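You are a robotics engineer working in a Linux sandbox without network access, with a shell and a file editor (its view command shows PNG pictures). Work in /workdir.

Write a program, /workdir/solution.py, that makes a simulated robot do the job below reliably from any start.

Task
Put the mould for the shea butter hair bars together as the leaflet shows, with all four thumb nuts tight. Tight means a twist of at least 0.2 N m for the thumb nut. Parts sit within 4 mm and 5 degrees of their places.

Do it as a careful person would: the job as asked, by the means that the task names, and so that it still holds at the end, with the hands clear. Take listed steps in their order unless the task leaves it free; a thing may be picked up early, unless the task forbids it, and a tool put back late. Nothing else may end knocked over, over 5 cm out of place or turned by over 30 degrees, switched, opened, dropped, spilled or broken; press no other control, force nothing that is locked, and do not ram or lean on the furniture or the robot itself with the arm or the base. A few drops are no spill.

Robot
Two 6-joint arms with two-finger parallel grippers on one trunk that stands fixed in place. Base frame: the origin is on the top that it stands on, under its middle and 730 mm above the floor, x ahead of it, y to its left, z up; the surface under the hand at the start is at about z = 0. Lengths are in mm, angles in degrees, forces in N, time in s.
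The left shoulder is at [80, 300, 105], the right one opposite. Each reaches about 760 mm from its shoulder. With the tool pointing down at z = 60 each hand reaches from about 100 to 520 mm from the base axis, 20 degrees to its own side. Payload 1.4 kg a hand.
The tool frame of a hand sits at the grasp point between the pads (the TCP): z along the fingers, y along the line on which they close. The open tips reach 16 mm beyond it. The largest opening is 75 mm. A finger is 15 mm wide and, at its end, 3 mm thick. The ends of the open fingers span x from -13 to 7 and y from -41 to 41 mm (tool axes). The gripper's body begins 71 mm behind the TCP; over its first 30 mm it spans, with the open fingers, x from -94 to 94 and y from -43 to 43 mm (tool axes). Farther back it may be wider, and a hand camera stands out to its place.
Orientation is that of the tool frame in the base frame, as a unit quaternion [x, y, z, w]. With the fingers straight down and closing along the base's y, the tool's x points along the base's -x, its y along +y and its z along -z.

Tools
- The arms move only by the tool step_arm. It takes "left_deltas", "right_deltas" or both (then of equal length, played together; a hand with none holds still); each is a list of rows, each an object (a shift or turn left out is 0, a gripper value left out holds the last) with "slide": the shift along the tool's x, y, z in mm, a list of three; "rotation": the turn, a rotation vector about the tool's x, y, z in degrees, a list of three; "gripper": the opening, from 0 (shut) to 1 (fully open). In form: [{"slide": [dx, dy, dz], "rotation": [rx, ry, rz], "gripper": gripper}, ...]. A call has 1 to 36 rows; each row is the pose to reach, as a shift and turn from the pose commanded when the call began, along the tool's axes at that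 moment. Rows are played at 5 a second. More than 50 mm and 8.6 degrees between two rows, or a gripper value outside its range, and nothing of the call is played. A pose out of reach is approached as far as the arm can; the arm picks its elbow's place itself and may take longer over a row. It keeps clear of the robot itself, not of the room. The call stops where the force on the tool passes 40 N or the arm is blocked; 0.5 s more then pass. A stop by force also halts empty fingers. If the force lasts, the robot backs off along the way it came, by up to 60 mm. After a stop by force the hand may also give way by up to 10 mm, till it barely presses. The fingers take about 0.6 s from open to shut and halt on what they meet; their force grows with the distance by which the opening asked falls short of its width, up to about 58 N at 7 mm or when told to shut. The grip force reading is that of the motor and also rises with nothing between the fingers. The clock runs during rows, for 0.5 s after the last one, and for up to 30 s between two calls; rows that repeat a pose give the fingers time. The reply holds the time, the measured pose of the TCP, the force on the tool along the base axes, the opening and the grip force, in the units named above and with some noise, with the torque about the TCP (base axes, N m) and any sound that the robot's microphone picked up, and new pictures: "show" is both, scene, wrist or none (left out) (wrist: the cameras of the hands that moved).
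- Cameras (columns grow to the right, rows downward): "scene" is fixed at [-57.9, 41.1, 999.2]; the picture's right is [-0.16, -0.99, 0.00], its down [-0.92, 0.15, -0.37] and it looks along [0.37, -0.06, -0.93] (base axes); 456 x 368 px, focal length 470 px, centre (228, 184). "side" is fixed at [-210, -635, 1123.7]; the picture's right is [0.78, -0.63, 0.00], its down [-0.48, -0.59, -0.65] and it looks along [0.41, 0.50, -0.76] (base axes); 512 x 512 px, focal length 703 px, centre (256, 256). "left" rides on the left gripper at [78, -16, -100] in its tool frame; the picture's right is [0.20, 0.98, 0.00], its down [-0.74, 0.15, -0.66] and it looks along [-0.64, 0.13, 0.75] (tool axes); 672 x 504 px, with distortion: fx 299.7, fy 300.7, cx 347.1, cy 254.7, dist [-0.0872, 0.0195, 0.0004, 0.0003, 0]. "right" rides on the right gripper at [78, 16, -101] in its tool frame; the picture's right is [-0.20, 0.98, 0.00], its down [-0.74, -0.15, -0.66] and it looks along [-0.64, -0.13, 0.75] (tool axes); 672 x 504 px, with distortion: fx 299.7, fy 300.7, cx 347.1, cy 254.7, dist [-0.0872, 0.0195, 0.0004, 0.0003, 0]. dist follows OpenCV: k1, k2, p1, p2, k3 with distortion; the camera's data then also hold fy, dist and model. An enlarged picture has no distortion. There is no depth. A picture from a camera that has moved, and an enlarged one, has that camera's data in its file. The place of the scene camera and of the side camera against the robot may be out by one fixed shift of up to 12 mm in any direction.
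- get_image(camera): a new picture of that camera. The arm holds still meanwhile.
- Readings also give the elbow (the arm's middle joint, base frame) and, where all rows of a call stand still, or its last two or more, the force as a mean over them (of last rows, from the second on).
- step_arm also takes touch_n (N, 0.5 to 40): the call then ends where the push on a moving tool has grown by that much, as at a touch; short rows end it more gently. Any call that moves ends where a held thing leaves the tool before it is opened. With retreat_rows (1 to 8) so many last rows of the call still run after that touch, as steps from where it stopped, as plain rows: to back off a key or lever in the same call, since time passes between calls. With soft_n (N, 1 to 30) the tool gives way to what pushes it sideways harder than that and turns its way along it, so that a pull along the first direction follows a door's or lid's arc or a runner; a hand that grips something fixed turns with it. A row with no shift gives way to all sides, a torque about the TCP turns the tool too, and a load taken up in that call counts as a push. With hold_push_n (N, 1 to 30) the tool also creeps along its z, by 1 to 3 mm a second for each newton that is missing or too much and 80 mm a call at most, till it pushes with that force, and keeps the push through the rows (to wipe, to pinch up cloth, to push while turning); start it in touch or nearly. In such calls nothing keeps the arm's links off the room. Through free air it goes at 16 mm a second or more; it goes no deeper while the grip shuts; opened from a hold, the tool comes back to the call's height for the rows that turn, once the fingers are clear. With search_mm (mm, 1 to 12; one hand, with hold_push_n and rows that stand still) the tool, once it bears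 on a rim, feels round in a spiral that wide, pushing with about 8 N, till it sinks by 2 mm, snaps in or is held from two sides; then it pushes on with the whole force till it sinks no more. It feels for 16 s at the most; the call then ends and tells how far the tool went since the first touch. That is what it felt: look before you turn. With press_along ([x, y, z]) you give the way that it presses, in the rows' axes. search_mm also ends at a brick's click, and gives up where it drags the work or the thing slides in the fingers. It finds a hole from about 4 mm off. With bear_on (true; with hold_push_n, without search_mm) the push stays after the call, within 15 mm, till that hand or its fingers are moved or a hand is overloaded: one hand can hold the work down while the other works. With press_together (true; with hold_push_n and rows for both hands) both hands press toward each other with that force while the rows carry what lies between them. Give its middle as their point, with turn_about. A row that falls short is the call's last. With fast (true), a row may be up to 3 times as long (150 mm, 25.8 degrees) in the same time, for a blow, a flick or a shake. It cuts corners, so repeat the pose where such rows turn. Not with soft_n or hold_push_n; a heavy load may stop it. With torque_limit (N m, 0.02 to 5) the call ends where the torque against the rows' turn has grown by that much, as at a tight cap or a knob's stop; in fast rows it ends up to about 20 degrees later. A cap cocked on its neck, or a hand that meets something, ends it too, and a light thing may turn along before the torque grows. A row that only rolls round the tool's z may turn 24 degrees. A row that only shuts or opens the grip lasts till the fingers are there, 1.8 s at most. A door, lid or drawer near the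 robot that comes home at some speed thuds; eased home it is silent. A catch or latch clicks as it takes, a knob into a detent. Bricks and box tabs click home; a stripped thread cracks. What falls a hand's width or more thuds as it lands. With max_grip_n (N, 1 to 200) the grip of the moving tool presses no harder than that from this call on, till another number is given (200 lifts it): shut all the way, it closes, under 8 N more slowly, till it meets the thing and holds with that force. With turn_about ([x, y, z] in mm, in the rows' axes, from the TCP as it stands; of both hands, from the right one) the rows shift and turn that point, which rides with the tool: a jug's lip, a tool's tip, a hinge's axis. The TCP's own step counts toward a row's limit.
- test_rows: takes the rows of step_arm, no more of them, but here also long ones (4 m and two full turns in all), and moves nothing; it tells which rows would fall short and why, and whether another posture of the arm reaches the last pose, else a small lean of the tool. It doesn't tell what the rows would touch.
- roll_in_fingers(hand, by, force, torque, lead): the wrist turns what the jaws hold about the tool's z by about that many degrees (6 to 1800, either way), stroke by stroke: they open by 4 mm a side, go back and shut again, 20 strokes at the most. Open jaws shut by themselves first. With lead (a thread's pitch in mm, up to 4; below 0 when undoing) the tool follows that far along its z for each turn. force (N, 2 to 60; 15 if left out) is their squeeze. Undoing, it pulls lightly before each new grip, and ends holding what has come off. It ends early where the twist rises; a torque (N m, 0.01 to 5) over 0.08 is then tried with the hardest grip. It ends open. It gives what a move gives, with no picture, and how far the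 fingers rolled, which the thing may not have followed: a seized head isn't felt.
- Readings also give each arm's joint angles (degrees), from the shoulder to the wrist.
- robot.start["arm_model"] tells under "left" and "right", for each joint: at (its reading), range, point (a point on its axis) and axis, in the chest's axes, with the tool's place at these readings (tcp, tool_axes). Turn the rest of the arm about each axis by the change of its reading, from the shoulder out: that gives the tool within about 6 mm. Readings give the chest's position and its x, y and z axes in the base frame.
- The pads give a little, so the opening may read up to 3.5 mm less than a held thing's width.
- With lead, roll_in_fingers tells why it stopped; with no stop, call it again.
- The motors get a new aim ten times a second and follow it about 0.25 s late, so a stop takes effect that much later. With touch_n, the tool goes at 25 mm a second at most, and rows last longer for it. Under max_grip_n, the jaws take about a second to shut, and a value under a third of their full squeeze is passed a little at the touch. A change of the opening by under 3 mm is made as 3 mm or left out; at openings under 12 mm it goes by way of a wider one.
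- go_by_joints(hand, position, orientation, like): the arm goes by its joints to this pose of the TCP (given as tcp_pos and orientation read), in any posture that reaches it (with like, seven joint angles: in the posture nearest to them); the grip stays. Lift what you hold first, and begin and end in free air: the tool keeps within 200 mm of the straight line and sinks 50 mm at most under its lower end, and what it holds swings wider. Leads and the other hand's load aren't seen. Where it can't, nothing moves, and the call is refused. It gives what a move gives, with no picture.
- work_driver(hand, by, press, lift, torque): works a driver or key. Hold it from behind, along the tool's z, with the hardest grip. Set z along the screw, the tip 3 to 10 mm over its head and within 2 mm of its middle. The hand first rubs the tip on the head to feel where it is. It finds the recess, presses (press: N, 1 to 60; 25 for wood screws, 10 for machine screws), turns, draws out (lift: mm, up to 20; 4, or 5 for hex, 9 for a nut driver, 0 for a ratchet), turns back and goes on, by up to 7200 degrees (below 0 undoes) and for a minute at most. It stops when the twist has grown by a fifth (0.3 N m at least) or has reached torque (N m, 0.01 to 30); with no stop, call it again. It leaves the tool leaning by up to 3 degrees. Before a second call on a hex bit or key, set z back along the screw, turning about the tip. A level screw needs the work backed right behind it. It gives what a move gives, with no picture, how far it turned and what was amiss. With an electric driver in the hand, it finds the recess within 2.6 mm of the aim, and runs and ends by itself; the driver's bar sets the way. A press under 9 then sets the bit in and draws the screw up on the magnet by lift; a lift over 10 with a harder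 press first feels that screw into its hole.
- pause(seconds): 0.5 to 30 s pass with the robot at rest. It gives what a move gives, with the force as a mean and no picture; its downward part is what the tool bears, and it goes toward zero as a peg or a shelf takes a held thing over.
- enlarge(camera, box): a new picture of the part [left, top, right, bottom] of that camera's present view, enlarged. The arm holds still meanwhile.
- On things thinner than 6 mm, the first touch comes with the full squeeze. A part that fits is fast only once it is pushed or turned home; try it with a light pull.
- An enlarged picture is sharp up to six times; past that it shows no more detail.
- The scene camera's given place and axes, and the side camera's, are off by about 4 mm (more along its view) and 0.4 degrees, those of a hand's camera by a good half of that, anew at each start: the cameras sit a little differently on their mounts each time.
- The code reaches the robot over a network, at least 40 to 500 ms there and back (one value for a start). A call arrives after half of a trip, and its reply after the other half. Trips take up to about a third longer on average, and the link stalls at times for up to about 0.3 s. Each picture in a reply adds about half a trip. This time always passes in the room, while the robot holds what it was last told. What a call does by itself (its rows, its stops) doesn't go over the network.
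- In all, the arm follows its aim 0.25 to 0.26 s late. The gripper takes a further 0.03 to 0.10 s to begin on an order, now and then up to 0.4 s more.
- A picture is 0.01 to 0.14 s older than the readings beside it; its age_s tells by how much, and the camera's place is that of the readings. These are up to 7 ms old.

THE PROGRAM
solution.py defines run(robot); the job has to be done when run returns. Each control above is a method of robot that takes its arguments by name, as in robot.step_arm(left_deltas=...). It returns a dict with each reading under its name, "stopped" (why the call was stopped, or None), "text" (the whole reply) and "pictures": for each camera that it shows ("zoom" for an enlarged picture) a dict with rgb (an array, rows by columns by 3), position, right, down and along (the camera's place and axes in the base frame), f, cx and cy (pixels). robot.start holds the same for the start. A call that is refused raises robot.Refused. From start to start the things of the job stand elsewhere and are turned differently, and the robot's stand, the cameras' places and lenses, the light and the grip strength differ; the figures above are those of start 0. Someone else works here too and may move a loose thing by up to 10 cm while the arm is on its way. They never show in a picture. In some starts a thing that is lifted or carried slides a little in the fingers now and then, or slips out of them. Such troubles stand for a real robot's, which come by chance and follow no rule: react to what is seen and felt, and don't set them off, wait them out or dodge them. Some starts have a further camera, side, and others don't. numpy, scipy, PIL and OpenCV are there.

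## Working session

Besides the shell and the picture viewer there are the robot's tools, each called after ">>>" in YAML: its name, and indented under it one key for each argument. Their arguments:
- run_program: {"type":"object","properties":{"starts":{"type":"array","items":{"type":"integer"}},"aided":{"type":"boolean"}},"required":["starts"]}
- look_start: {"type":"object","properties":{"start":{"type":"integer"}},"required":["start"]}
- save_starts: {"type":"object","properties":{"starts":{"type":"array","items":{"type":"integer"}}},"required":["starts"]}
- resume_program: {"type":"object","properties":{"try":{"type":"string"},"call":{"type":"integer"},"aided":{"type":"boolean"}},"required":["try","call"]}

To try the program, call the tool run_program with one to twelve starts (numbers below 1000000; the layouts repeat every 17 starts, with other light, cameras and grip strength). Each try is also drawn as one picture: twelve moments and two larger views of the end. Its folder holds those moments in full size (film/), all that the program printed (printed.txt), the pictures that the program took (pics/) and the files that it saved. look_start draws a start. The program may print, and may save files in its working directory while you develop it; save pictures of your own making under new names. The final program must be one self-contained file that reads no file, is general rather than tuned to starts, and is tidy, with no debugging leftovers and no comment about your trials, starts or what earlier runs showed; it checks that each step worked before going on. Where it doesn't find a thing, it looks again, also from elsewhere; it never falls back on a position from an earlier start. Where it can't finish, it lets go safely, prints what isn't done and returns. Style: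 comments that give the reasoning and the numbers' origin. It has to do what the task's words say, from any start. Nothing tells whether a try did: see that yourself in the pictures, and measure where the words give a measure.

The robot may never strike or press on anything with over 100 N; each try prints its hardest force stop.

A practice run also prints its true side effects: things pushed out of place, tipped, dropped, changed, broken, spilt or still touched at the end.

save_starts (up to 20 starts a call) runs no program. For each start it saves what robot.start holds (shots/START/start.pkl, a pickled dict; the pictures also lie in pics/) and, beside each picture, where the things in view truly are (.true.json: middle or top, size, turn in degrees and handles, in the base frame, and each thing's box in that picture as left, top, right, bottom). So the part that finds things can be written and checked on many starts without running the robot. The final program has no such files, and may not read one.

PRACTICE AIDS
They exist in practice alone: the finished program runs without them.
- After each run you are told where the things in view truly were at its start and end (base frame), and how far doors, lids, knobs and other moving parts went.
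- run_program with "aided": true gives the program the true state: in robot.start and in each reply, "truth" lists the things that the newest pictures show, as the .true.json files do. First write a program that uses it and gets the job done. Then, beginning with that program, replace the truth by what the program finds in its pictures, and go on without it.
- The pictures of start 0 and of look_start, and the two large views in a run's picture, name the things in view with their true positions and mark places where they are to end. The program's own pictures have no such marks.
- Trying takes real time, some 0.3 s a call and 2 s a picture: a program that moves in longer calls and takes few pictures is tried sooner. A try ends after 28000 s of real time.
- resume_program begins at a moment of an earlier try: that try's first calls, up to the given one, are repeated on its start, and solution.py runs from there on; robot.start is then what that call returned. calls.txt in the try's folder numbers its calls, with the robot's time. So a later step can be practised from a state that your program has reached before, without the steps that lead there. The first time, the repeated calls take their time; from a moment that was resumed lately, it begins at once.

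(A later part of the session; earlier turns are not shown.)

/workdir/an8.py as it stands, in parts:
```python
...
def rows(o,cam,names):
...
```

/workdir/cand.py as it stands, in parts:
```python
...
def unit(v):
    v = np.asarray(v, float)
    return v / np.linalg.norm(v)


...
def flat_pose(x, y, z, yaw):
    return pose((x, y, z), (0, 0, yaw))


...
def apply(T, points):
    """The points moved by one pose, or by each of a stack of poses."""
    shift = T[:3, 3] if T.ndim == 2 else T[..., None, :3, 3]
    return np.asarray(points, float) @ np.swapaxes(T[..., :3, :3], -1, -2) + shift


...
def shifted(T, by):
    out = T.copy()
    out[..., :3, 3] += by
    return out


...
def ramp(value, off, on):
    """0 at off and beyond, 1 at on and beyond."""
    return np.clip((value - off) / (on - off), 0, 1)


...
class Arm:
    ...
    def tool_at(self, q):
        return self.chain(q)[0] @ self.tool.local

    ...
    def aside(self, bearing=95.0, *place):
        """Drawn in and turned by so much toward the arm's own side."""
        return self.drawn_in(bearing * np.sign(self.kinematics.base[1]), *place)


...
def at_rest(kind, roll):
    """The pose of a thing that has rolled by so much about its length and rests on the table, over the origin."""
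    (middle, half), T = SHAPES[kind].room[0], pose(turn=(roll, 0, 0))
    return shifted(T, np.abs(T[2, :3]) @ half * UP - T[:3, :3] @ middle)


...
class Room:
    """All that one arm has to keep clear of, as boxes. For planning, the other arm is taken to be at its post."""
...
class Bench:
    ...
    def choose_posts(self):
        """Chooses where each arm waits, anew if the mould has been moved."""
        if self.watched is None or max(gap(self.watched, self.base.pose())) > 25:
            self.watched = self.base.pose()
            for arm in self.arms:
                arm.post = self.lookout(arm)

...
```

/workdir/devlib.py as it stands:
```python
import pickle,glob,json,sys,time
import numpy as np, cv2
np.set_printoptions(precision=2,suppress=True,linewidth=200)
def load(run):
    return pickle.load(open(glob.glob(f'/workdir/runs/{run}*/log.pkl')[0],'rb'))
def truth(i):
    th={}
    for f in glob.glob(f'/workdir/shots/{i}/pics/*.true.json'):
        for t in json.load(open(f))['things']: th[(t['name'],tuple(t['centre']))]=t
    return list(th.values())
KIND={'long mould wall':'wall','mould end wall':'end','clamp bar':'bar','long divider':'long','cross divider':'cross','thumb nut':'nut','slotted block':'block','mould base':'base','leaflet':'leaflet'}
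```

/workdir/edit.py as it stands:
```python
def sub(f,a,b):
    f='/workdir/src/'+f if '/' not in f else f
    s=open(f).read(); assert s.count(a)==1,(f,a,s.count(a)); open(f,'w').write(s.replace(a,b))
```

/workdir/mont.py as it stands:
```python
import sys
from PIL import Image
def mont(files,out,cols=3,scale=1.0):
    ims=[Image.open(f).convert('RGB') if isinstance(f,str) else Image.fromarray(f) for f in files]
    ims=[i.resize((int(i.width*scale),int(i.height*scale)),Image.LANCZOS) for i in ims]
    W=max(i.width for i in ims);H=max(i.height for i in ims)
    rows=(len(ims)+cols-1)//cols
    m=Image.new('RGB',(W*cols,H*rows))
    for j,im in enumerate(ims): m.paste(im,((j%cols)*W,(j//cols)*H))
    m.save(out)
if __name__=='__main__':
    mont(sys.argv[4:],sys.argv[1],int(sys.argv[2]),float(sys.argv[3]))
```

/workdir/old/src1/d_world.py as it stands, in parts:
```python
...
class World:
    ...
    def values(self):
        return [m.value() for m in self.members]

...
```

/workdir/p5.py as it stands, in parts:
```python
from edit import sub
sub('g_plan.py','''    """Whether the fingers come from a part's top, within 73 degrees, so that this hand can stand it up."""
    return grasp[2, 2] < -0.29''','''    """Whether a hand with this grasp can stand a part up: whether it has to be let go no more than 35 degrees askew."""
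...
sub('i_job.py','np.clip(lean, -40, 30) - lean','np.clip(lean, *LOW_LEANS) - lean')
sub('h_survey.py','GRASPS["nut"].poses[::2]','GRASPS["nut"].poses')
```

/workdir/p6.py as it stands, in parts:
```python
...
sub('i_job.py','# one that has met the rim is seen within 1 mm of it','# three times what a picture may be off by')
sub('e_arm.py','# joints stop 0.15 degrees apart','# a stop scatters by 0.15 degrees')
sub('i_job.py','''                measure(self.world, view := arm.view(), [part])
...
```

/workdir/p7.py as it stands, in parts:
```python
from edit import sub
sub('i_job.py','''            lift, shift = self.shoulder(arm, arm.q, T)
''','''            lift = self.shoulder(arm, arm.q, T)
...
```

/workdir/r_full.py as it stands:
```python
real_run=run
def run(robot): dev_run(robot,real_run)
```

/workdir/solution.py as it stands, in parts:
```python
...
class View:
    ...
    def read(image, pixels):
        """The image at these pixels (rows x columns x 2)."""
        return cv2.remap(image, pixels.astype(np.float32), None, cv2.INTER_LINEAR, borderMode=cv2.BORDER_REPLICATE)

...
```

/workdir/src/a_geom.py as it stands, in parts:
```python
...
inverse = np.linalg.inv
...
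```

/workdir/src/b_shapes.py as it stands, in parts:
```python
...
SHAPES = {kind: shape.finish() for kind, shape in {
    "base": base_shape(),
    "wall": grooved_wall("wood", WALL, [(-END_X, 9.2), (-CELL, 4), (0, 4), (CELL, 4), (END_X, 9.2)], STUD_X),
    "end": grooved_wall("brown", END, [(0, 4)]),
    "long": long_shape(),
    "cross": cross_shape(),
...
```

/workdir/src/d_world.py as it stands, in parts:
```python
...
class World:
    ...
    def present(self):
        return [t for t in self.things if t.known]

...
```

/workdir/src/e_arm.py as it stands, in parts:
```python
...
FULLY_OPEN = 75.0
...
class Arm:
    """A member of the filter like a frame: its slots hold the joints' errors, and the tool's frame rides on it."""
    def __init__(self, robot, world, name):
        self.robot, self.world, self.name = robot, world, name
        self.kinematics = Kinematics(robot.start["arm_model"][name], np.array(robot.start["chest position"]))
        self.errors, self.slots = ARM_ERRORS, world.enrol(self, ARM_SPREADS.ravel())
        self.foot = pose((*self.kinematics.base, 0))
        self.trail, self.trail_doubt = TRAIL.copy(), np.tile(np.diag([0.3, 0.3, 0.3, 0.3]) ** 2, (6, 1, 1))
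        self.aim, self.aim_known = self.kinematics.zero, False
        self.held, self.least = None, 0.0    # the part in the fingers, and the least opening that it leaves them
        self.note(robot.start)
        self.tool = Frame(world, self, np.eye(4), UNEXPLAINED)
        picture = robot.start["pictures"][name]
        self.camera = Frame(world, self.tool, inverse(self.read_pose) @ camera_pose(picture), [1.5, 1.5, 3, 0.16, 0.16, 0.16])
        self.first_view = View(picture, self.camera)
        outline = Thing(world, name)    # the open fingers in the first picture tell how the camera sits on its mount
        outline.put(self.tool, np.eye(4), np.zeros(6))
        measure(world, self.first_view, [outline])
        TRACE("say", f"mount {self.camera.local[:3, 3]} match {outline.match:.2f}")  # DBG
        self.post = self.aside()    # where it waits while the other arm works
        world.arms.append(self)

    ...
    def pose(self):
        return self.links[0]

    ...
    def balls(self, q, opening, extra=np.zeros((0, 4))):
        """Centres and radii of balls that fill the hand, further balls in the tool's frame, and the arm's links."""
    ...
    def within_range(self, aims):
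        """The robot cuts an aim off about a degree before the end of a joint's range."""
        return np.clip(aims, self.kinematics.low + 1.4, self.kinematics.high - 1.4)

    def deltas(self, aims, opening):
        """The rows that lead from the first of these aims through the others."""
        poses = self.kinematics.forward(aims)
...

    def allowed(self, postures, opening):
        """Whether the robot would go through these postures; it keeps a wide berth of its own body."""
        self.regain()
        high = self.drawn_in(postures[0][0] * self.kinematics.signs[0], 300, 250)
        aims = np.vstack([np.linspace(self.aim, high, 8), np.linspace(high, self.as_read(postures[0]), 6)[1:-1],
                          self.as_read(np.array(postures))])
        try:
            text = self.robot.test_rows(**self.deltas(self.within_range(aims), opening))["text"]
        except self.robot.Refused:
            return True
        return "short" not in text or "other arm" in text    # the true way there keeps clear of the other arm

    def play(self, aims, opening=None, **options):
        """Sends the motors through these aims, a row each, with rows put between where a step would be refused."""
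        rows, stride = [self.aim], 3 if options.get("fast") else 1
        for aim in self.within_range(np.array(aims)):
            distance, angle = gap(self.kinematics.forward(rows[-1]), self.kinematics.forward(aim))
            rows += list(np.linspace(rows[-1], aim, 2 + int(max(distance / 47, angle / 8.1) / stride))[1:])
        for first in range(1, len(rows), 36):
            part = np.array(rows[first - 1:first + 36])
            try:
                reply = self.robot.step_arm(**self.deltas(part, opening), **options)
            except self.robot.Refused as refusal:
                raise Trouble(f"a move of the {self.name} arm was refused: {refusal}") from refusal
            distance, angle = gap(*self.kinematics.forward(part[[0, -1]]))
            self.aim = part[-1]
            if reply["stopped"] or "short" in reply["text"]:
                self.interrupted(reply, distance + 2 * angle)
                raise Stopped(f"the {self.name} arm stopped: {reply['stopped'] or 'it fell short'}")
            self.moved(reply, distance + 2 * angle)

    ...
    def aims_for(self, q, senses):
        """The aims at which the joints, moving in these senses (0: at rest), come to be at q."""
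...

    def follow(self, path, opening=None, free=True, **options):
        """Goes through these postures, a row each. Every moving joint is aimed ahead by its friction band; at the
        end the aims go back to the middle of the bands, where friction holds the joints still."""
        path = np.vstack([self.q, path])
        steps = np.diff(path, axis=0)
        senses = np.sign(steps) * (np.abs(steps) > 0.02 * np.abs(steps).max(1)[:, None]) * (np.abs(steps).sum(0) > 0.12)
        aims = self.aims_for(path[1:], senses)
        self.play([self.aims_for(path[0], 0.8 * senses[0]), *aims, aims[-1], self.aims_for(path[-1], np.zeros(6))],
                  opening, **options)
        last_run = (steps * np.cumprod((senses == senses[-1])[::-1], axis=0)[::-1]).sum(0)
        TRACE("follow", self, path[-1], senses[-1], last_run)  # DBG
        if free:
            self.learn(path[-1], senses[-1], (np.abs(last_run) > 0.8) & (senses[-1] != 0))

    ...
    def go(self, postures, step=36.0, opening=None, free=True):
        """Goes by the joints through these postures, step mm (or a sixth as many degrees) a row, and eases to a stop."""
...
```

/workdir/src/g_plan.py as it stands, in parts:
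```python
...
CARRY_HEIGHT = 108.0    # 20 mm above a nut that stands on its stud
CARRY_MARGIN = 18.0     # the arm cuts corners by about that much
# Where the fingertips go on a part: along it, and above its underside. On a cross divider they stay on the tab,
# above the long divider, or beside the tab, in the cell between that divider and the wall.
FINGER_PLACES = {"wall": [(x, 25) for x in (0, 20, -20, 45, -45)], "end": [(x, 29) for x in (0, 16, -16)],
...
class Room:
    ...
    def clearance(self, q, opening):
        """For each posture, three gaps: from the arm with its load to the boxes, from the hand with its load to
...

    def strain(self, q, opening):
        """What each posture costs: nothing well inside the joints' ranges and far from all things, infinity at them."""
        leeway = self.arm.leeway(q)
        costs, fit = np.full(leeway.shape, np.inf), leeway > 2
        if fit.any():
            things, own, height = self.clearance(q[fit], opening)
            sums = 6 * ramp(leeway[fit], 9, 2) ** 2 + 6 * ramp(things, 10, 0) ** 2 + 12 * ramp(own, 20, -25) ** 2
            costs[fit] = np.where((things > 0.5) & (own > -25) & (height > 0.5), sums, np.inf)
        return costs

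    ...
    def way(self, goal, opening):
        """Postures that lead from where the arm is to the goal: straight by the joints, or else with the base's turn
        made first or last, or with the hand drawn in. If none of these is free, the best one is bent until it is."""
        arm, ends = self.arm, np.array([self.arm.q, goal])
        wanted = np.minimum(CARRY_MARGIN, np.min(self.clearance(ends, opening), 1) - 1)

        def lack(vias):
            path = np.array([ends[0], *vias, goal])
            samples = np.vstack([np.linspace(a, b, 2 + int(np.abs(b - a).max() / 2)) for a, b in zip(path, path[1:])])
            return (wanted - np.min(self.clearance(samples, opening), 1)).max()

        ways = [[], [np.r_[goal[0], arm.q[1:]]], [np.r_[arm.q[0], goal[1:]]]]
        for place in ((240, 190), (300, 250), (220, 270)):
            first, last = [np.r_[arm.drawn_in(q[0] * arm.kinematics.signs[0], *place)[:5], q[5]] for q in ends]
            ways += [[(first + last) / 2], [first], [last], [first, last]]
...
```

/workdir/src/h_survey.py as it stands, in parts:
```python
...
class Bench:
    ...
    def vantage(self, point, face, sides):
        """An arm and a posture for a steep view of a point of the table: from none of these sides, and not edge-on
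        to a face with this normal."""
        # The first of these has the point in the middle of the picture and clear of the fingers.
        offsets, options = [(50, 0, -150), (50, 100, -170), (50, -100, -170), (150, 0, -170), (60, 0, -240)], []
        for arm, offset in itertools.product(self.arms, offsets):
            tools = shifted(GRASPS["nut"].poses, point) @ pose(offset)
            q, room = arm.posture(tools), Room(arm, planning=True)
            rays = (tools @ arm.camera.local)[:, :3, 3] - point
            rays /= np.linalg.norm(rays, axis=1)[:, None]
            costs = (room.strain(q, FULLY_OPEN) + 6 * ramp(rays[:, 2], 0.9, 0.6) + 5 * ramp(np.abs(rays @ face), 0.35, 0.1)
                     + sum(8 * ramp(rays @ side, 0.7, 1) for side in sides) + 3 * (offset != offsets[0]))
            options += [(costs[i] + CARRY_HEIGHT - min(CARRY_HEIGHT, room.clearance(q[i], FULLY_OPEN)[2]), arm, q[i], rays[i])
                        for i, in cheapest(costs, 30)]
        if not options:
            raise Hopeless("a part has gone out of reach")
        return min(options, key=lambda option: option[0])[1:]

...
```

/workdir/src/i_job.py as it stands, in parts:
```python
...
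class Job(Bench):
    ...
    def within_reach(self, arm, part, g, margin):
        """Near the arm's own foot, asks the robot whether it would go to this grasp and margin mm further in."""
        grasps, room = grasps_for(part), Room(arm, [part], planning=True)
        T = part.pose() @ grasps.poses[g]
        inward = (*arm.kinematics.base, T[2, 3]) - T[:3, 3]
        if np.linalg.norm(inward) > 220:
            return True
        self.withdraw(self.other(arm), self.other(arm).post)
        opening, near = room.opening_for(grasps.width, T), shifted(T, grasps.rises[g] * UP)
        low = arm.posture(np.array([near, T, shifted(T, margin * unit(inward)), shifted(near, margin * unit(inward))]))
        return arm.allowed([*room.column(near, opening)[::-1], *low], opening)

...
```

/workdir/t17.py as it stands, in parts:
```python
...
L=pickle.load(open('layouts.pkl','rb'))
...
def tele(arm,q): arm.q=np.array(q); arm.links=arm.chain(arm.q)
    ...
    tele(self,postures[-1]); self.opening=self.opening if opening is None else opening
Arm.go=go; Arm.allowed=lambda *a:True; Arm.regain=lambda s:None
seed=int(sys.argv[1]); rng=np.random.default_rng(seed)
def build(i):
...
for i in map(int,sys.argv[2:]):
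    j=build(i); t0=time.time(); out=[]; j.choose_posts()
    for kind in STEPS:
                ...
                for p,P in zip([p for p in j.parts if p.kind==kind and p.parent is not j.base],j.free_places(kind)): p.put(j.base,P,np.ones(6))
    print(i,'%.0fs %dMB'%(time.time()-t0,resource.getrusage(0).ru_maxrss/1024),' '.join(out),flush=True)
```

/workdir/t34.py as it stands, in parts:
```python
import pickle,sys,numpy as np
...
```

```bash
cd /workdir; grep -n "TROUBLE" runs/023_start13/log.txt | tail -12 | cut -c1-200; grep -n "TROUBLE" runs/023_start9/log.txt | tail -8 | cut -c1-200; python3 - <<'E'
import pickle,sys,numpy as np
from devlib import *
exec(open('solution.py').read())
for s in (13,9):
    _,R,_=pickle.load(open(f'runs/023_start{s}/log.pkl','rb'))
    idx=[i for i,(n,k,r) in enumerate(R) if n=='step_arm' and 'short' in r['text']]
    print(s,idx)
    for i in range(idx[0]-3,idx[0]+7):
        n,k,r=R[i]
        if n in('get_image','enlarge'): continue
        h='left' if 'left_deltas' in k or k.get('hand')=='left' else 'right'
        print(i+1,n,h,len(k.get(h+'_deltas',[])),r.get(h+'_tcp_pos'),r.get(h+'_joint angles'),r.get(h+'_elbow'),'|'.join(l for l in r['text'].split('\n') if not l.startswith(('left_','right_','chest','time_s')))[:330])
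        if n=='step_arm': print('     ',[np.round(x['slide'],1).tolist() for x in k[h+'_deltas'][:4]])
    print('left',r['left_tcp_pos'],r['left_joint angles'],r['right_orientation'])
E
```

```text
32:  39  135.8 TROUBLE no hand can take the thumb nut to its place
34:  39  135.8 TROUBLE no hand can take the thumb nut to its place
36:  39  135.8 TROUBLE no hand can take the thumb nut to its place
38:  39  135.8 TROUBLE no hand can take the thumb nut to its place
40:  39  135.8 TROUBLE no hand can take the thumb nut to its place
55:  58  191.4 TROUBLE injected
77:  83  264.6 TROUBLE injected
110: 113  343.5 TROUBLE the right arm stopped: it fell short
112: 115  345.8 TROUBLE the right arm stopped: it fell short
114: 117  348.1 TROUBLE the right arm stopped: it fell short
116: 119  350.6 TROUBLE the right arm stopped: it fell short
118: 121  353.0 TROUBLE the right arm stopped: it fell short
336: 350  437.9 TROUBLE the right arm stopped: it fell short
388: 404  474.4 TROUBLE the right arm stopped: it fell short
440: 458  511.1 TROUBLE the right arm stopped: it fell short
493: 513  547.5 TROUBLE the right arm stopped: it fell short
505: 530  594.0 TROUBLE injected
537: 560  674.8 TROUBLE no hand can take the thumb nut to its place
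539: 561  678.9 TROUBLE no hand can take the thumb nut to its place
541: 561  678.9 TROUBLE no hand can take the thumb nut to its place
13 [112, 114, 116, 118, 120, 122]
111 step_arm right 33 [77.0, 176.4, 149.7] [78.3, 38.3, 0.0, 51.7, 81.0, 77.0, 97.9] [97.1, -119.9, 312.1] right joints allow a turn about the tool's z of: [10.0, -30.0]
      [[-4.0, -5.5, -1.4], [-10.2, 3.5, 12.0], [-17.1, 13.2, 24.5], [-24.3, 23.6, 36.7]]
113 step_arm right 14 [75.6, 172.1, 77.1] [78.6, 44.5, 0.0, 56.7, 78.1, 77.8, 98.0] [100.0, -99.0, 292.9] right hand out of reach, approached as far as the arm can: row 8 (row 8: the arm would meet the robot's body; short by 13.0 mm and 1.0 degrees)|right joints allow a turn about the tool's z of: [10.0, -50.0]
      [[-8.9, 0.5, 14.2], [-16.1, -2.4, 32.3], [-10.8, -9.9, 43.0], [-12.5, -7.6, 52.7]]
114 go_by_joints right 0 [75.9, 171.8, 76.9] [78.6, 44.5, 0.0, 56.7, 78.2, 77.8, 97.9] [101.0, -99.1, 293.1] 
115 step_arm right 9 [76.0, 171.7, 76.9] [78.6, 44.5, 0.0, 56.7, 78.2, 77.8, 97.9] [101.0, -99.1, 293.1] right hand out of reach, approached as far as the arm can: row 1 (row 1: the arm would meet the robot's body; short by 4.0 mm and 1.0 degrees)|right joints allow a turn about the tool's z of: [10.0, -40.0]
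      [[-1.7, -0.0, 5.4], [0.8, -0.5, -7.6], [6.1, -0.1, -40.6], [8.9, -0.7, -55.0]]
116 go_by_joints right 0 [76.1, 171.7, 76.9] [78.6, 44.5, 0.0, 56.7, 78.2, 77.8, 97.9] [101.0, -99.1, 293.1] 
117 step_arm right 9 [75.7, 171.6, 76.8] [78.6, 44.6, 0.0, 56.7, 78.2, 77.8, 97.9] [100.1, -98.9, 293.1] right hand out of reach, approached as far as the arm can: row 1 (row 1: the arm would meet the robot's body; short by 3.0 mm and 1.0 degrees)|right joints allow a turn about the tool's z of: [10.0, -10.0]
      [[-1.3, 0.3, 5.3], [1.2, -0.2, -7.7], [6.5, 0.2, -40.7], [9.3, -0.5, -55.1]]
118 go_by_joints right 0 [75.9, 171.6, 76.9] [78.6, 44.5, 0.0, 56.7, 78.2, 77.8, 97.9] [101.0, -98.8, 292.9] 
119 step_arm right 9 [76.0, 171.6, 76.9] [78.6, 44.5, 0.0, 56.7, 78.2, 77.8, 97.9] [101.0, -98.8, 292.9] right hand out of reach, approached as far as the arm can: row 1 (row 1: the arm would meet the robot's body; short by 4.0 mm and 1.0 degrees)|right joints allow a turn about the tool's z of: [10.0, -40.0]
      [[-1.4, 0.3, 5.1], [1.1, -0.1, -7.9], [6.5, 0.2, -40.8], [9.3, -0.5, -55.3]]
left [170.5, 601.6, 162.9] [-96.6, 7.8, 0.0, 104.5, 77.9, 47.1, 104.9] [0.166, 0.98, 0.008, -0.105]
9 [295, 349, 403, 457, 512]
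294 step_arm right 22 [209.7, 306.4, 284.2] [80.7, 40.1, 0.0, 39.7, 32.9, 115.0, 31.5] [91.1, -112.1, 306.9] right joints allow a turn about the tool's z of: [30.0, -40.0]
      [[0.5, -7.7, 4.2], [-12.6, -10.8, 25.6], [-27.7, -10.6, 46.5], [-44.8, -8.4, 67.8]]
296 step_arm right 34 [199.9, 285.3, 51.3] [80.5, 61.2, 0.0, 34.2, 51.3, 112.5, 33.5] [100.9, -52.1, 232.1] right hand out of reach, approached as far as the arm can: row 30 (row 30: the arm would meet the robot's body; short by 4.0 mm and 0.0 degrees)|right joints allow a turn about the tool's z of: [40.0, -20.0]
      [[8.2, -7.2, 9.4], [16.9, -11.8, 17.8], [23.6, -14.5, 23.5], [37.3, -7.8, 20.1]]
297 go_by_joints right 0 [199.5, 284.8, 51.7] [80.5, 61.1, 0.0, 34.1, 51.5, 112.6, 33.6] [100.9, -51.9, 232.9] 
298 step_arm right 33 [210.6, 312.1, 286.6] [80.6, 43.9, 0.0, 32.4, 36.6, 114.8, 31.8] [93.0, -100.0, 295.0] right joints allow a turn about the tool's z of: [20.0, -10.0]
      [[-15.5, 0.6, -15.1], [-27.3, 0.2, -29.3], [-5.1, -0.3, -9.3], [-9.7, -0.4, -15.1]]
299 step_arm right 22 [423.6, -197.4, 293.9] [4.4, 0.7, 0.0, 75.4, 67.2, 50.4, -68.8] [82.9, -298.0, 369.0] right joints allow a turn about the tool's z of: [200.0, -40.0]
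      [[-5.0, -3.6, -3.5], [-22.0, -45.7, -3.0], [-36.2, -86.4, -4.2], [-49.0, -126.6, -8.9]]
300 test_rows left 21 None None None left hand would fall short: row 6 (row 6: joint 6 at its end (1 is at the shoulder); short by 36.0 mm and 233.0 degrees; another posture of the arm reaches the last pose)
301 test_rows left 21 None None None left hand would fall short: row 6 (row 6: joint 6 at its end (1 is at the shoulder); short by 45.0 mm and 234.0 degrees; another posture of the arm reaches the last pose)
302 test_rows left 21 None None None left hand would fall short: row 6, 18, 19, 20, 21 (row 6: joint 6 at its end (1 is at the shoulder); short by 38.0 mm and 233.0 degrees; no clear posture reaches the last pose from here; it does with the tool turned by [-10.0, 11.0, 1.0] degrees about the base axes)Traceback (most recent call last):
  File "<stdin>", line 14, in <module>
KeyError: 'left_tcp_pos'
```

```bash
cd /workdir; cat runs/02[0123]_start*/log.txt | grep "test_rows ->" | sed -e 's/.*test_rows -> //' -e 's/[0-9.]\+/N/g' -e 's/row N\(, N\)*/row N/' | cut -c1-110 | sort | uniq -c | sort -rn | head; grep -c "at its end" runs/02[01]_start*/log.txt | grep -v ":0"; cat runs/02[0123]_start*/log.txt | grep "at its end" | grep -o "short by [0-9.]* mm and [0-9.]* degrees" | awk '{print int($6/20)*20}' | sort -n | uniq -c; sed -n 1,60p src/a_geom.py
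```

```text
    587 left hand would fall short: row N (row N: joint N at its end (N is at the shoulder); short by N mm and N degre
    183 every row is in reach
    106 right hand would fall short: row N (row N: joint N at its end (N is at the shoulder); short by N mm and N degr
     85 left hand would fall short: row N (row N: the arm would meet the robot's body; short by N mm and N degrees; an
     28 left hand would fall short: row N (row N: the arm would meet the robot's body; short by N mm and N degrees; no
     12 left hand would fall short: row N (row N: joint N, N at its end (N is at the shoulder); short by N mm and N de
      1 right hand would fall short: row N (row N: joint N, N at its end (N is at the shoulder); short by N mm and N d
runs/020_start203/log.txt:12
runs/021_start212/log.txt:1
runs/021_start216/log.txt:9
runs/021_start220/log.txt:23
      7 120
     19 140
     13 160
      4 180
     92 200
    234 220
     70 240
      6 260
     66 280
    155 300
     20 320
     20 340
import contextlib
import itertools
import math
import numpy as np
import cv2
from scipy.linalg import block_diag
from scipy.spatial import ConvexHull
from scipy.spatial.distance import cdist
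from scipy.spatial.transform import Rotation

# ----------------------------------------------------------------------------------------------
# Poses are 4 x 4 matrices; lengths are in mm and angles in degrees unless a name says radians.
# ----------------------------------------------------------------------------------------------
UP = np.array([0.0, 0.0, 1.0])


class Trouble(Exception):
    """A step did not work; the message says what was seen or felt."""


class Hopeless(Exception):
    """Trying again would not help."""


class Hemmed(Exception):
    """No hand has room to take the part that this is raised with."""


class Stopped(Trouble):
    """The robot ended a move before its last row."""


def unit(v):
    v = np.asarray(v, float)
    return v / np.linalg.norm(v)


def rodrigues(rotvec_rad):
    return cv2.Rodrigues(np.asarray(rotvec_rad, float).reshape(3, 1))[0]


def pose(position=(0, 0, 0), turn=(0, 0, 0)):
    """The pose with this position and this rotation vector."""
    T = np.eye(4)
    T[:3, :3] = rodrigues(np.radians(turn))
    T[:3, 3] = position
    return T


def flat_pose(x, y, z, yaw):
    return pose((x, y, z), (0, 0, yaw))


inverse = np.linalg.inv


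def apply(T, points):
    """The points moved by one pose, or by each of a stack of poses."""
    shift = T[:3, 3] if T.ndim == 2 else T[..., None, :3, 3]
    return np.asarray(points, float) @ np.swapaxes(T[..., :3, :3], -1, -2) + shift
```

```bash
cd /workdir; cp -r src old/src_023; cat edit.py; python3 - <<'E'
from edit import sub
sub('e_arm.py','''        try:
            text = self.robot.test_rows(**self.deltas(self.within_range(aims), opening))["text"]
''','''        rows = self.deltas(self.within_range(aims), opening)
        for before, row in itertools.pairwise(*rows.values()):    # long rows go by their rotation vectors' difference
            if np.linalg.norm(np.subtract(row["rotation"], before["rotation"])) > 180:
                row["rotation"] = (row["rotation"] - 360 * unit(row["rotation"])).tolist()
        try:
            text = self.robot.test_rows(**rows)["text"]
''')
sub('e_arm.py','''            self.aim = part[-1]
            if reply["stopped"] or "short" in reply["text"]:
''','''            self.aim, self.cornered = part[-1], "short" in reply["text"]
            if reply["stopped"] or self.cornered:
''')
sub('e_arm.py','''        self.aim, self.aim_known = self.kinematics.zero, False
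''','''        self.aim, self.aim_known = self.kinematics.zero, False
        self.cornered = False                # whether its last move ended at the limit of where the robot lets it go
''')
sub('e_arm.py','''        self.play([self.aims_for(path[0], 0.8 * senses[0]), *aims, aims[-1], self.aims_for(path[-1], np.zeros(6))],
                  opening, **options)
''','''        # Taking up the bands shifts the aim by some mm, which at a limit may be past it.
        take_up = [] if self.cornered else [self.aims_for(path[0], 0.8 * senses[0])]
        self.play([*take_up, *aims, aims[-1], self.aims_for(path[-1], np.zeros(6))], opening, **options)
''')
sub('i_job.py','''        """Near the arm's own foot, asks the robot whether it would go to this grasp and margin mm further in."""''',
 '''        """Near an arm's foot, asks the robot whether it would go to this grasp and margin mm further in."""''')
sub('i_job.py','''        inward = (*arm.kinematics.base, T[2, 3]) - T[:3, 3]
''','''        inward = min([(*each.kinematics.base, T[2, 3]) - T[:3, 3] for each in self.arms], key=np.linalg.norm)
''')
sub('g_plan.py','''    def strain(self, q, opening):''','''    def trespass(self, q, opening):
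        """How deep each posture reaches into the back of the bench to either side of all known things. An easel may
        stand there, of which the cameras show too little to find it."""
        centres, radii = self.arm.balls(q, opening, self.load)
        x, y, z = np.moveaxis(centres, -1, 0)
        span = [0, *(y for thing in self.arm.world.present() for y in apply(thing.pose(), thing.shape.corners)[:, 1])]
        beside = np.maximum(min(span) - y, y - max(span)) - 60
        return np.maximum(np.min([x - EASEL_FRONT, EASEL_TOP - z, beside], 0) + radii, 0).max(-1)

    def strain(self, q, opening):''')
sub('g_plan.py','''CARRY_MARGIN = 18.0     # the arm cuts corners by about that much
''','''CARRY_MARGIN = 18.0     # the arm cuts corners by about that much
EASEL_FRONT, EASEL_TOP = 440.0, 280.0    # the easels stand along the back of the bench; with that margin
''')
sub('g_plan.py','''        wanted = np.minimum(CARRY_MARGIN, np.min(self.clearance(ends, opening), 1) - 1)
''','''        wanted = np.minimum(CARRY_MARGIN, np.min(self.clearance(ends, opening), 1) - 1)
        granted = self.trespass(ends, opening).max() + 5
''')
sub('g_plan.py','''            return (wanted - np.min(self.clearance(samples, opening), 1)).max()
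''','''            doubtful = 10 * math.tanh((self.trespass(samples, opening).max() - granted) / 50)    # never bars a way
            return max(doubtful, *(wanted - np.min(self.clearance(samples, opening), 1)))
''')
E
python3 --version; grep -n "pairwise" src/*.py | head; grep -n "def present" -A4 src/d_world.py; grep -n "corners" src/b_shapes.py | head -3; cat build.sh final.sh
```

```text
def sub(f,a,b):
    f='/workdir/src/'+f if '/' not in f else f
    s=open(f).read(); assert s.count(a)==1,(f,a,s.count(a)); open(f,'w').write(s.replace(a,b))
Python 3.13.15
src/e_arm.py:218:        for before, row in itertools.pairwise(*rows.values()):    # long rows go by their rotation vectors' difference
107:    def present(self):
108-        return [t for t in self.things if t.known]
109-
110-    def save(self):
111-        return [m.state() for m in self.members], self.doubt.copy()
43:def hull_planes(corners):
44:    return np.unique(np.round(ConvexHull(corners).equations, 6), axis=0) * [1, 1, 1, -1]
61:    corners = [a * u + b * v for a, b in outline]
#!/bin/bash
# usage: build.sh file...   (dev build)
cd /workdir; cat src/a_*.py dev_head.py src/[b-z]_*.py "$@" > solution.py; python3 -m py_compile solution.py && echo built $(wc -l < solution.py)
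#!/bin/bash
cd /workdir; (cat head.txt; cat src/[a-z]_*.py | grep -v '# DBG$') > ${1:-solution.py}; python3 -m py_compile ${1:-solution.py} && echo final $(wc -l < ${1:-solution.py}); python3 names.py ${1:-solution.py}; grep -n "DBG\|TRACE\|DEV\|traceback" ${1:-solution.py}
```

```bash
cd /workdir; python3 - <<'E'
from edit import sub
sub('e_arm.py','''        rows = self.deltas(self.within_range(aims), opening)
        for before, row in itertools.pairwise(*rows.values()):    # long rows go by their rotation vectors' difference
''','''        deltas = self.deltas(self.within_range(aims), opening)
        rows, = deltas.values()
        for before, row in zip(rows, rows[1:]):    # a long row turns by the difference of the rotation vectors
''')
sub('e_arm.py','self.robot.test_rows(**rows)','self.robot.test_rows(**deltas)')
E
./build.sh r_full.py
cat > t35.py <<'E'
# like t17, but reports how near the ways come to an unseen easel 640 to the right of ours
import sys
src=open('t17.py').read()
src=src.replace("Arm.go=go;","""
NEAR=[]; WAYS=[]
def go2(self,postures,step=0,opening=None,free=True):
    path=np.array([self.q,*postures]); s=np.vstack([np.linspace(a,b,2+int(np.abs(b-a).max()/2)) for a,b in zip(path,path[1:])])
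    R=Room(self); c,r=self.balls(s,max(self.opening,opening or 0),R.load)
    E=flat_pose(496,LAY['leaflets'][0][1,3]-640,0,-90)@at_rest('leaflet',(62,0,0)) if 0 else shifted(LAY['leaflets'][0],(496-LAY['leaflets'][0][0,3],-640,0))
    sh=SHAPES['leaflet']; p=apply(inverse(E),c.reshape(-1,3))
    d=min((np.linalg.norm(np.maximum(np.abs(p-m)-h,0),axis=1).reshape(c.shape[:2])-r).min() for m,h in sh.room)
    NEAR.append(d); t=R.trespass(s,self.opening); WAYS.append((t.max()-max(t[0],t[-1]),len(postures)))
    go(self,postures,step,opening,free)
if os.environ.get('OFF'): Room.trespass0=Room.trespass; _w=Room.way
if os.environ.get('OFF'):
    def way(self,g,o):
        self.trespass=lambda q,o:np.zeros(len(q)); return _w(self,g,o)
    Room.way=way
Arm.go=go2;""").replace("j=build(i);","LAY=L[i]; NEAR.clear(); WAYS.clear(); j=build(i);")
src=src.replace("' '.join(out),flush","'nearest',np.sort(NEAR)[:4].round().tolist(),'excess',np.sort([w[0] for w in WAYS])[::-1][:4].round().tolist(),' '.join(o for o in out if '!' in o),flush")
import os
exec(src)
E
(OFF=1 OMP_NUM_THREADS=1 timeout 500 python3 t35.py 0 0 1 2 4 5 6 9 11 12 13 14 15 16 > a.txt 2>&1 &) ; OMP_NUM_THREADS=1 timeout 500 python3 t35.py 0 0 1 2 4 5 6 9 11 12 13 14 15 16 > b.txt 2>&1; sleep 3; cat a.txt; echo; cat b.txt
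```

```text
built 2669
0 6s 194MB nearest [35.0, 57.0, 62.0, 73.0] excess [0.0, 0.0, 0.0, 0.0] 
1 6s 226MB nearest [110.0, 113.0, 113.0, 114.0] excess [3.0, 2.0, 0.0, 0.0] 
2 7s 254MB nearest [98.0, 142.0, 153.0, 162.0] excess [0.0, 0.0, 0.0, 0.0] 
4 5s 254MB nearest [103.0, 111.0, 115.0, 117.0] excess [0.0, 0.0, 0.0, 0.0] 
5 7s 256MB nearest [125.0, 126.0, 128.0, 129.0] excess [26.0, 23.0, 20.0, 0.0] 
6 6s 285MB nearest [92.0, 121.0, 125.0, 125.0] excess [7.0, 0.0, 0.0, 0.0] 
9 5s 313MB nearest [67.0, 88.0, 90.0, 96.0] excess [5.0, 0.0, 0.0, 0.0] 
11 8s 344MB nearest [122.0, 161.0, 163.0, 163.0] excess [60.0, 0.0, 0.0, 0.0] 
12 6s 373MB nearest [123.0, 132.0, 145.0, 152.0] excess [8.0, 0.0, 0.0, 0.0] 
13 5s 380MB nearest [107.0, 127.0, 131.0, 137.0] excess [0.0, 0.0, 0.0, 0.0] 
14 6s 380MB nearest [57.0, 85.0, 95.0, 95.0] excess [9.0, 0.0, 0.0, 0.0] 
15 7s 380MB nearest [126.0, 139.0, 145.0, 151.0] excess [16.0, 13.0, 0.0, 0.0] 
16 5s 380MB nearest [103.0, 117.0, 131.0, 140.0] excess [0.0, 0.0, 0.0, 0.0] 

0 7s 194MB nearest [35.0, 57.0, 62.0, 73.0] excess [0.0, 0.0, 0.0, 0.0] 
1 6s 226MB nearest [110.0, 113.0, 113.0, 114.0] excess [3.0, 2.0, 0.0, 0.0] 
2 6s 232MB nearest [98.0, 142.0, 153.0, 162.0] excess [0.0, 0.0, 0.0, 0.0] 
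4 5s 254MB nearest [103.0, 111.0, 115.0, 117.0] excess [0.0, 0.0, 0.0, 0.0] 
5 7s 284MB nearest [125.0, 126.0, 128.0, 129.0] excess [0.0, 0.0, 0.0, 0.0] 
6 7s 312MB nearest [92.0, 121.0, 125.0, 125.0] excess [2.0, 0.0, 0.0, 0.0] 
9 6s 341MB nearest [67.0, 88.0, 92.0, 96.0] excess [0.0, 0.0, 0.0, 0.0] 
11 8s 341MB nearest [122.0, 161.0, 163.0, 163.0] excess [0.0, 0.0, 0.0, 0.0] 
12 5s 343MB nearest [123.0, 132.0, 145.0, 152.0] excess [2.0, 0.0, 0.0, 0.0] 
13 4s 372MB nearest [107.0, 127.0, 131.0, 137.0] excess [0.0, 0.0, 0.0, 0.0] 
14 6s 400MB nearest [57.0, 85.0, 95.0, 95.0] excess [1.0, 0.0, 0.0, 0.0] 
15 6s 429MB nearest [126.0, 139.0, 145.0, 151.0] excess [0.0, 0.0, 0.0, 0.0] 
16 5s 464MB nearest [103.0, 117.0, 131.0, 140.0] excess [0.0, 0.0, 0.0, 0.0] 
```

```bash
cd /workdir; cat > t36.py <<'E'
import sys
src=open('t17.py').read().split("for i in map(int,sys.argv[2:]):")[0]
exec(src)
for i in range(17):
    j=build(i); j.choose_posts()
    print(i,[(a.tool_at(a.post)[:3,3].round().tolist(),round(float(Room(a).trespass(a.post,14)))) for a in j.arms])
j=build(4); a=j.arms[1]; tele(a,np.array([65.8,32.1,58.7,53.1,68.8,-24.8])*1.0); 
print(a.tool.pose()[:3,3]); a.opening=75
R=Room(a); w=R.way(a.aside(140,400),75); path=np.array([a.q,*w]); s=np.vstack([np.linspace(p,q,8) for p,q in zip(path,path[1:])]); print(a.tool_at(s)[:,:3,3].round().tolist(), R.trespass(s,75).max())
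E
OMP_NUM_THREADS=1 python3 t36.py 0
```

```text
0 [([347.0, 328.0, 192.0], 0), ([384.0, -317.0, 234.0], 0)]
1 [([294.0, 518.0, 179.0], 0), ([362.0, -218.0, 213.0], 0)]
2 [([101.0, 586.0, 145.0], 0), ([365.0, -195.0, 278.0], 0)]
3 [([378.0, 191.0, 256.0], 9), ([317.0, -463.0, 192.0], 0)]
4 [([309.0, 542.0, 216.0], 0), ([395.0, -220.0, 241.0], 0)]
5 [([335.0, 322.0, 178.0], 0), ([384.0, -362.0, 206.0], 0)]
6 [([365.0, 325.0, 201.0], 0), ([370.0, -355.0, 207.0], 0)]
7 [([340.0, 259.0, 177.0], 0), ([349.0, -421.0, 183.0], 0)]
8 [([416.0, 200.0, 226.0], 0), ([331.0, -493.0, 185.0], 0)]
9 [([138.0, 595.0, 166.0], 0), ([379.0, -178.0, 278.0], 11)]
10 [([340.0, 325.0, 177.0], 0), ([340.0, -331.0, 189.0], 0)]
11 [([361.0, 355.0, 200.0], 0), ([358.0, -308.0, 183.0], 0)]
12 [([310.0, 544.0, 189.0], 0), ([352.0, -244.0, 236.0], 0)]
13 [([130.0, 601.0, 150.0], 0), ([389.0, -230.0, 279.0], 0)]
14 [([324.0, 444.0, 183.0], 0), ([364.0, -246.0, 184.0], 0)]
15 [([360.0, 377.0, 200.0], 0), ([361.0, -312.0, 193.0], 0)]
16 [([134.0, 645.0, 160.0], 0), ([353.0, -196.0, 263.0], 0)]
[227.9 185.2 173.7]
[[228.0, 185.0, 174.0], [221.0, 150.0, 183.0], [214.0, 113.0, 190.0], [207.0, 75.0, 195.0], [199.0, 36.0, 198.0], [190.0, -4.0, 199.0], [182.0, -45.0, 197.0], [173.0, -85.0, 193.0], [173.0, -85.0, 193.0], [280.0, -155.0, 201.0], [344.0, -278.0, 206.0], [340.0, -429.0, 208.0], [257.0, -568.0, 206.0], [106.0, -653.0, 201.0], [-79.0, -653.0, 194.0], [-250.0, -557.0, 184.0]] 0.0
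```

```bash
cd /workdir; python3 - <<'E'
from edit import sub
sub('h_survey.py','''                     + sum(8 * ramp(rays @ side, 0.7, 1) for side in sides) + 3 * (offset != offsets[0]))
''','''                     + sum(8 * ramp(rays @ side, 0.7, 1) for side in sides) + 3 * (offset != offsets[0])
                     + room.trespass(q, FULLY_OPEN) / 10)
''')
E
cat r_full.py; cat r_inj.py | head -70; grep -n "" runs/023_start14/log.txt | grep -n "get down" | head -3; awk '/did not get down/{c++} c<1' runs/023_start14/log.txt | tail -22 | cut -c1-200; echo; grep -B14 "no room for" runs/023_start11/log.txt | head -30 | cut -c1-200
```

```text
real_run=run
def run(robot): dev_run(robot,real_run)
def topple(j,arm,away):
    part=arm.held; j.rise(arm)
    if away:
        spots,onward=j.spots(part,np.zeros((2,len(GRASPS[part.kind].poses))))
        costs=Room(arm,loaded=False).costs(arm.opening,spots@inverse(part.local),20)+onward.clip(0,20)
        if len(costs) and np.isfinite(costs.min()): j.bring(arm,[spots[np.argmin(costs)]],20)
    T=part.pose(); room=Room(arm); best=None
    for ang in ((130,-130,115,-115,100,-100,85,-85,70,-70,55,-55) if part.kind=='nut' else (65,-65,50,-50,35,-35)):
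        for dz in (0,25,50):
            for yaw in ((0,90) if part.kind=='nut' else (0,)):
                P=shifted(T,dz*UP)@pose(part.shape.middle)@pose(turn=(ang*(yaw==0),ang*(yaw!=0),0))@pose(-part.shape.middle); q=arm.posture(P@inverse(part.local))
                if best is None and arm.leeway(q)>3 and min(room.clearance(q,40)[0],room.clearance(q,40)[1],room.clearance(q,40)[2]-40)>15: best=q
    if best is not None: arm.go([best])
    TRACE('say','INJECT drop',part.kind,part.middle(),best is not None)
    arm.grip(70); arm.grip(0)
class Test(Job):
    def insert(s,arm,place):
        if s.dropping:
            s.dropping=False; topple(s,arm,s.away); raise Trouble('injected')
        TRACE('say','RECOVERED, in hand',arm.held.kind,'errand',place is not None)
        if arm.held.kind=='wall': Job.insert(s,arm,place)
        else: s.done=True; Job.lay_aside(s,arm)
        s.done=True
    def set_down(s,arm,spot):
        if s.dropping:
            s.dropping=False; topple(s,arm,s.away); raise Trouble('injected')
        p=arm.held; Job.set_down(s,arm,spot); s.done=p.kind=='nut'; TRACE('say','STOOD UP',p.kind,p.middle(),p.pose()[2,2],p.match)
def run(robot):
    def body(robot):
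        j=Test(robot); j.park(); j.survey()
        k=int(abs(robot.start['left_tcp_pos'][0]*10+robot.start['right_tcp_pos'][1]*10))
        seq=['nut']*4
        allparts=j.parts; res=[]
        for n,kind in enumerate(seq):
            if DEV['t']>560: break
            j.parts=allparts; j.choose_posts()
            try: part=j.plan([p for p in j.parts if p.kind==kind and p.parent is not j.base and grasps_for(p).upright])[0]
            except (Hemmed,IndexError): print('hemmed'); continue
            j.parts=[p for p in allparts if p.kind!=kind or p is part or p.parent is j.base]
            j.dropping=True; j.away=True; j.done=False; troubled=False; tr=[]
            for step in range(7):
                if DEV['t']>850: break
                TRACE('checkpoint',j,kind)
                try:
                    if troubled: j.recover()
                    troubled=False
                    j.step(kind)
                except (Trouble,ValueError) as e: TRACE('say','TROUBLE',e); troubled=True; tr.append(str(e)[:60])
                except Hopeless as e: TRACE('say','HOPELESS',e); tr.append('HOPELESS '+str(e)); break
                if j.done: break
            print(kind,'away' if j.away else 'here','done' if j.done else 'NOT DONE',step+1,'t%.0f'%DEV['t'],tr[1:])
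            j.recover()
            for a in j.arms:
                if a.held: a.grip(75); p=a.held; a.held=None; j.lose(p)
            for p in j.lost: allparts=[x for x in allparts if x is not p]
            j.lost={}; j.empty=[]
    dev_run(robot,body)
144:144: 164  259.6 TROUBLE the fingers did not get down beside the thumb nut
154:154: 173  276.5 TROUBLE the fingers did not get down beside the thumb nut
168:168: 186  300.7 TROUBLE the fingers did not get down beside the thumb nut
 138  179.0   view right ba156/90/100 wa58/87/96 wa58/86/96 ba64/98/99 ba36/95/99 nu22/54/20 nu49/100/25
 138  179.0   view find ba156/90/100 wa58/87/96 wa58/86/96 ba64/98/99 ba36/95/99 nu22/55/20 nu106/12/0 nu49/100/25
 139  179.0   view find ba2/100/100 nu120/96/49
 139  179.0 close in nut known False kept False at [162.2  70.8  21.5] up [0.58, -0.26, -0.77] y [-0.64, 0.44, -0.63]
 147  208.8   view find le200/90/82 bl89/100/99 ba145/91/100 cr19/96/100 cr21/100/100 cr21/94/100 en29/89/93 en29/90/87 lo35/100/100 wa113/100/86 wa113/100/86 ba67/100/100 ba67/97/100 nu21/100/98 nu46
 151  233.7   view left bl3/100/100 ba140/87/100 wa103/97/97 wa103/97/97 ba32/100/100 ba1/100/100 nu57/100/100 nu34/100/99 nu41/86/100
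 151  233.7   view find le39/0/60 bl3/100/100 ba140/87/100 wa103/97/97 wa103/97/97 ba32/100/100 ba1/100/100 nu64/27/0 nu34/100/99 nu41/86/100
 152  233.7   view find ba111/95/100 wa96/92/95 wa96/92/96 nu90/98/100
 152  233.7 close in nut known True kept True at [369.1 229.2   7.6] up [0.0, 0.0, -1.0] y [0.0, -1.0, -0.0]
 152  233.7 CHECKPOINT nut ['327360', '115984'] 532
 152  233.7 fetch nut left cost 0.9 grasp [-2.  -0.3 -3.8] [ 0. -0.  1.]
 154  244.1   view left ba104/80/99 wa163/95/98 wa163/95/98 ba2/100/100 nu19/100/66 nu75/96/98 nu36/99/100
 156  248.0   view left ba135/95/100 wa172/97/99 wa172/97/99 nu91/87/93 nu42/100/100
 156  248.0 near [ 4.   0.6 -9.5] [ 0.   0.9 -0.2]
 158  250.6   view left ba137/97/100 wa174/98/99 wa174/98/99 nu90/88/93 nu42/100/100
 158  250.6 near [ 5.8  0.4 -7.8] [-0.   1.2 -0.1]
 160  253.1   view left ba138/98/99 wa190/99/99 wa190/99/99 nu89/87/90 nu43/100/100
 160  253.1 near [ 7.5  0.5 -6.1] [-0.   1.5 -0.1]
 162  255.7   view left ba138/97/100 wa193/100/99 wa193/100/99 nu87/85/92 nu44/100/100
 162  255.7 near [ 9.2  0.6 -4.5] [-0.1  1.8 -0.1]
 164  259.6   view left ba141/99/100 wa201/98/98 wa201/98/98 nu85/92/100 nu44/100/100
 164  259.6 at grasp [ 14.1  -3.5 -19.6] [-0.7 -2.4 -0.1]

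  39  113.2   view find wa341/44/88 wa2/100/100 nu177/50/100
  39  113.2 close in nut known True kept False at [333.8 291.7  13.1] up [0.07, 1.0, -0.0] y [-0.0, -0.0, -1.0]
  41  123.5   view left ba119/97/100 wa128/99/93 wa92/93/96 ba104/98/100 nu47/100/39 nu42/100/15 nu60/95/97
  41  123.5   view find le35/69/70 ba119/97/100 wa135/97/93 wa92/93/96 ba104/98/100 nu47/100/39 nu42/100/15 nu100/46/0
  42  123.5   view find wa467/75/100 wa35/96/100 ba9/100/100 nu135/75/94
  42  123.5 close in nut known True kept True at [333.1 290.9  12.9] up [0.04, 1.0, -0.0] y [-0.0, -0.0, -1.0]
  42  123.5 CHECKPOINT nut ['275464', '190316'] 214
  42  123.5 make room: wall 8 mm from the nut
  44  132.6   view left wa61/89/100 wa163/94/99 ba101/99/100 nu43/100/100 nu16/99/100 nu77/90/100
  46  136.1   view left wa71/86/99 wa206/97/98 ba112/99/100 nu48/100/99 nu4/100/100 nu89/93/97
  46  136.1 near [ 0.2  0.4 -1. ] [ 0.   0.3 -0. ]
  48  139.8   view left wa64/84/100 wa204/98/94 ba96/100/100 nu51/100/99 nu99/93/97
  48  139.8 at grasp [-0.3 -0.9  0.1] [-0.1  0.2  0. ]
  50  144.6 CHECKPOINT nut ['275464', '190316'] 243
  50  144.6 TROUBLE there is no room for the long wall on the table
  50  144.6 CHECKPOINT nut ['275464', '190316'] 243
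  51  144.6 in hand 1.8 mm 0.4 deg, match 0.98
  51  144.6   view left wa46/97/100 wa200/97/95 ba102/99/100 nu51/100/99 nu77/88/96
  52  148.3 TROUBLE there is no room for the long wall on the table
  52  148.3 CHECKPOINT nut ['275464', '190316'] 252
  53  148.3 in hand 0.4 mm 0.1 deg, match 0.98
  53  148.3   view left wa46/97/100 wa149/94/100 ba96/100/100 nu40/100/99 nu14/100/100 nu7/100/100
  53  148.3 TROUBLE there is no room for the long wall on the table
  53  148.3 CHECKPOINT nut ['275464', '190316'] 255
  54  148.3 in hand 0.3 mm 0.1 deg, match 0.99
  54  148.3   view left wa46/99/100 wa149/94/99 ba96/100/100 nu40/100/99 nu14/100/100 nu7/100/100
  54  148.3 TROUBLE there is no room for the long wall on the table
```

```bash
cd /workdir; ls runs/023_start14/o01[56]*.jpg; python3 mont.py v/m.png 2 0.8 runs/023_start14/o0152.jpg runs/023_start14/o0156.jpg runs/023_start14/o0162.jpg runs/023_start14/o0164.jpg; python3 t34.py runs/023_start14 152 166 | cut -c1-170
```

```text
runs/023_start14/o0151.jpg
runs/023_start14/o0152.jpg
runs/023_start14/o0154.jpg
runs/023_start14/o0156.jpg
runs/023_start14/o0158.jpg
runs/023_start14/o0160.jpg
runs/023_start14/o0162.jpg
runs/023_start14/o0164.jpg
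runs/023_start14/o0167.jpg
runs/023_start14/o0169.jpg
153 step_arm left 24 [371.2, 224.0, 129.5] [12.0, 17.9, 0.0, 82.5, 77.0, 88.1, 6.0] F [-2.5, -0.2, -1.8] w 38.6 left joints allow a turn about the tool's z of: [130.0, -1
155 step_arm left 13 [365.8, 224.7, 47.1] [12.2, 19.5, 0.0, 99.3, 59.6, 88.4, 6.1] F [2.7, -1.9, 7.0] w 38.3 left joints allow a turn about the tool's z of: [130.0, -110.
157 step_arm left 6 [363.7, 224.4, 44.9] [12.3, 19.5, 0.0, 99.8, 59.4, 88.5, 6.1] F [-1.2, -0.4, 6.1] w 38.3 left joints allow a turn about the tool's z of: [130.0, -110.
159 step_arm left 6 [362.3, 225.4, 43.3] [12.3, 19.6, 0.0, 100.2, 59.2, 88.5, 6.1] F [-1.6, 0.3, 4.9] w 38.3 left joints allow a turn about the tool's z of: [130.0, -110.
161 step_arm left 6 [360.5, 225.0, 41.9] [12.4, 19.5, 0.0, 100.6, 59.1, 88.6, 6.1] F [-0.2, 0.1, 5.3] w 38.3 left joints allow a turn about the tool's z of: [130.0, -110.
163 step_arm left 13 [355.4, 226.5, 35.7] [12.3, 19.5, 0.0, 102.3, 58.2, 88.7, 6.1] F [-1.3, -0.1, 12.7] w 38.3 left joints allow a turn about the tool's z of: [130.0, -1
165 step_arm left 11 [355.1, 227.7, 124.4] [12.1, 17.1, 0.0, 85.2, 78.3, 88.7, 6.0] F [4.0, -0.5, 1.2] w 38.6 left joints allow a turn about the tool's z of: [130.0, -110
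166 step_arm left 8 [371.0, 224.4, 130.3] [9.8, 17.1, 0.0, 83.4, 77.0, 88.7, 23.4] F [3.1, -0.1, 2.9] w 38.6 left joints allow a turn about the tool's z of: [150.0, -90.0
left [371.0, 224.4, 130.3] [9.8, 17.1, 0.0, 83.4, 77.0, 88.7, 23.4]
```

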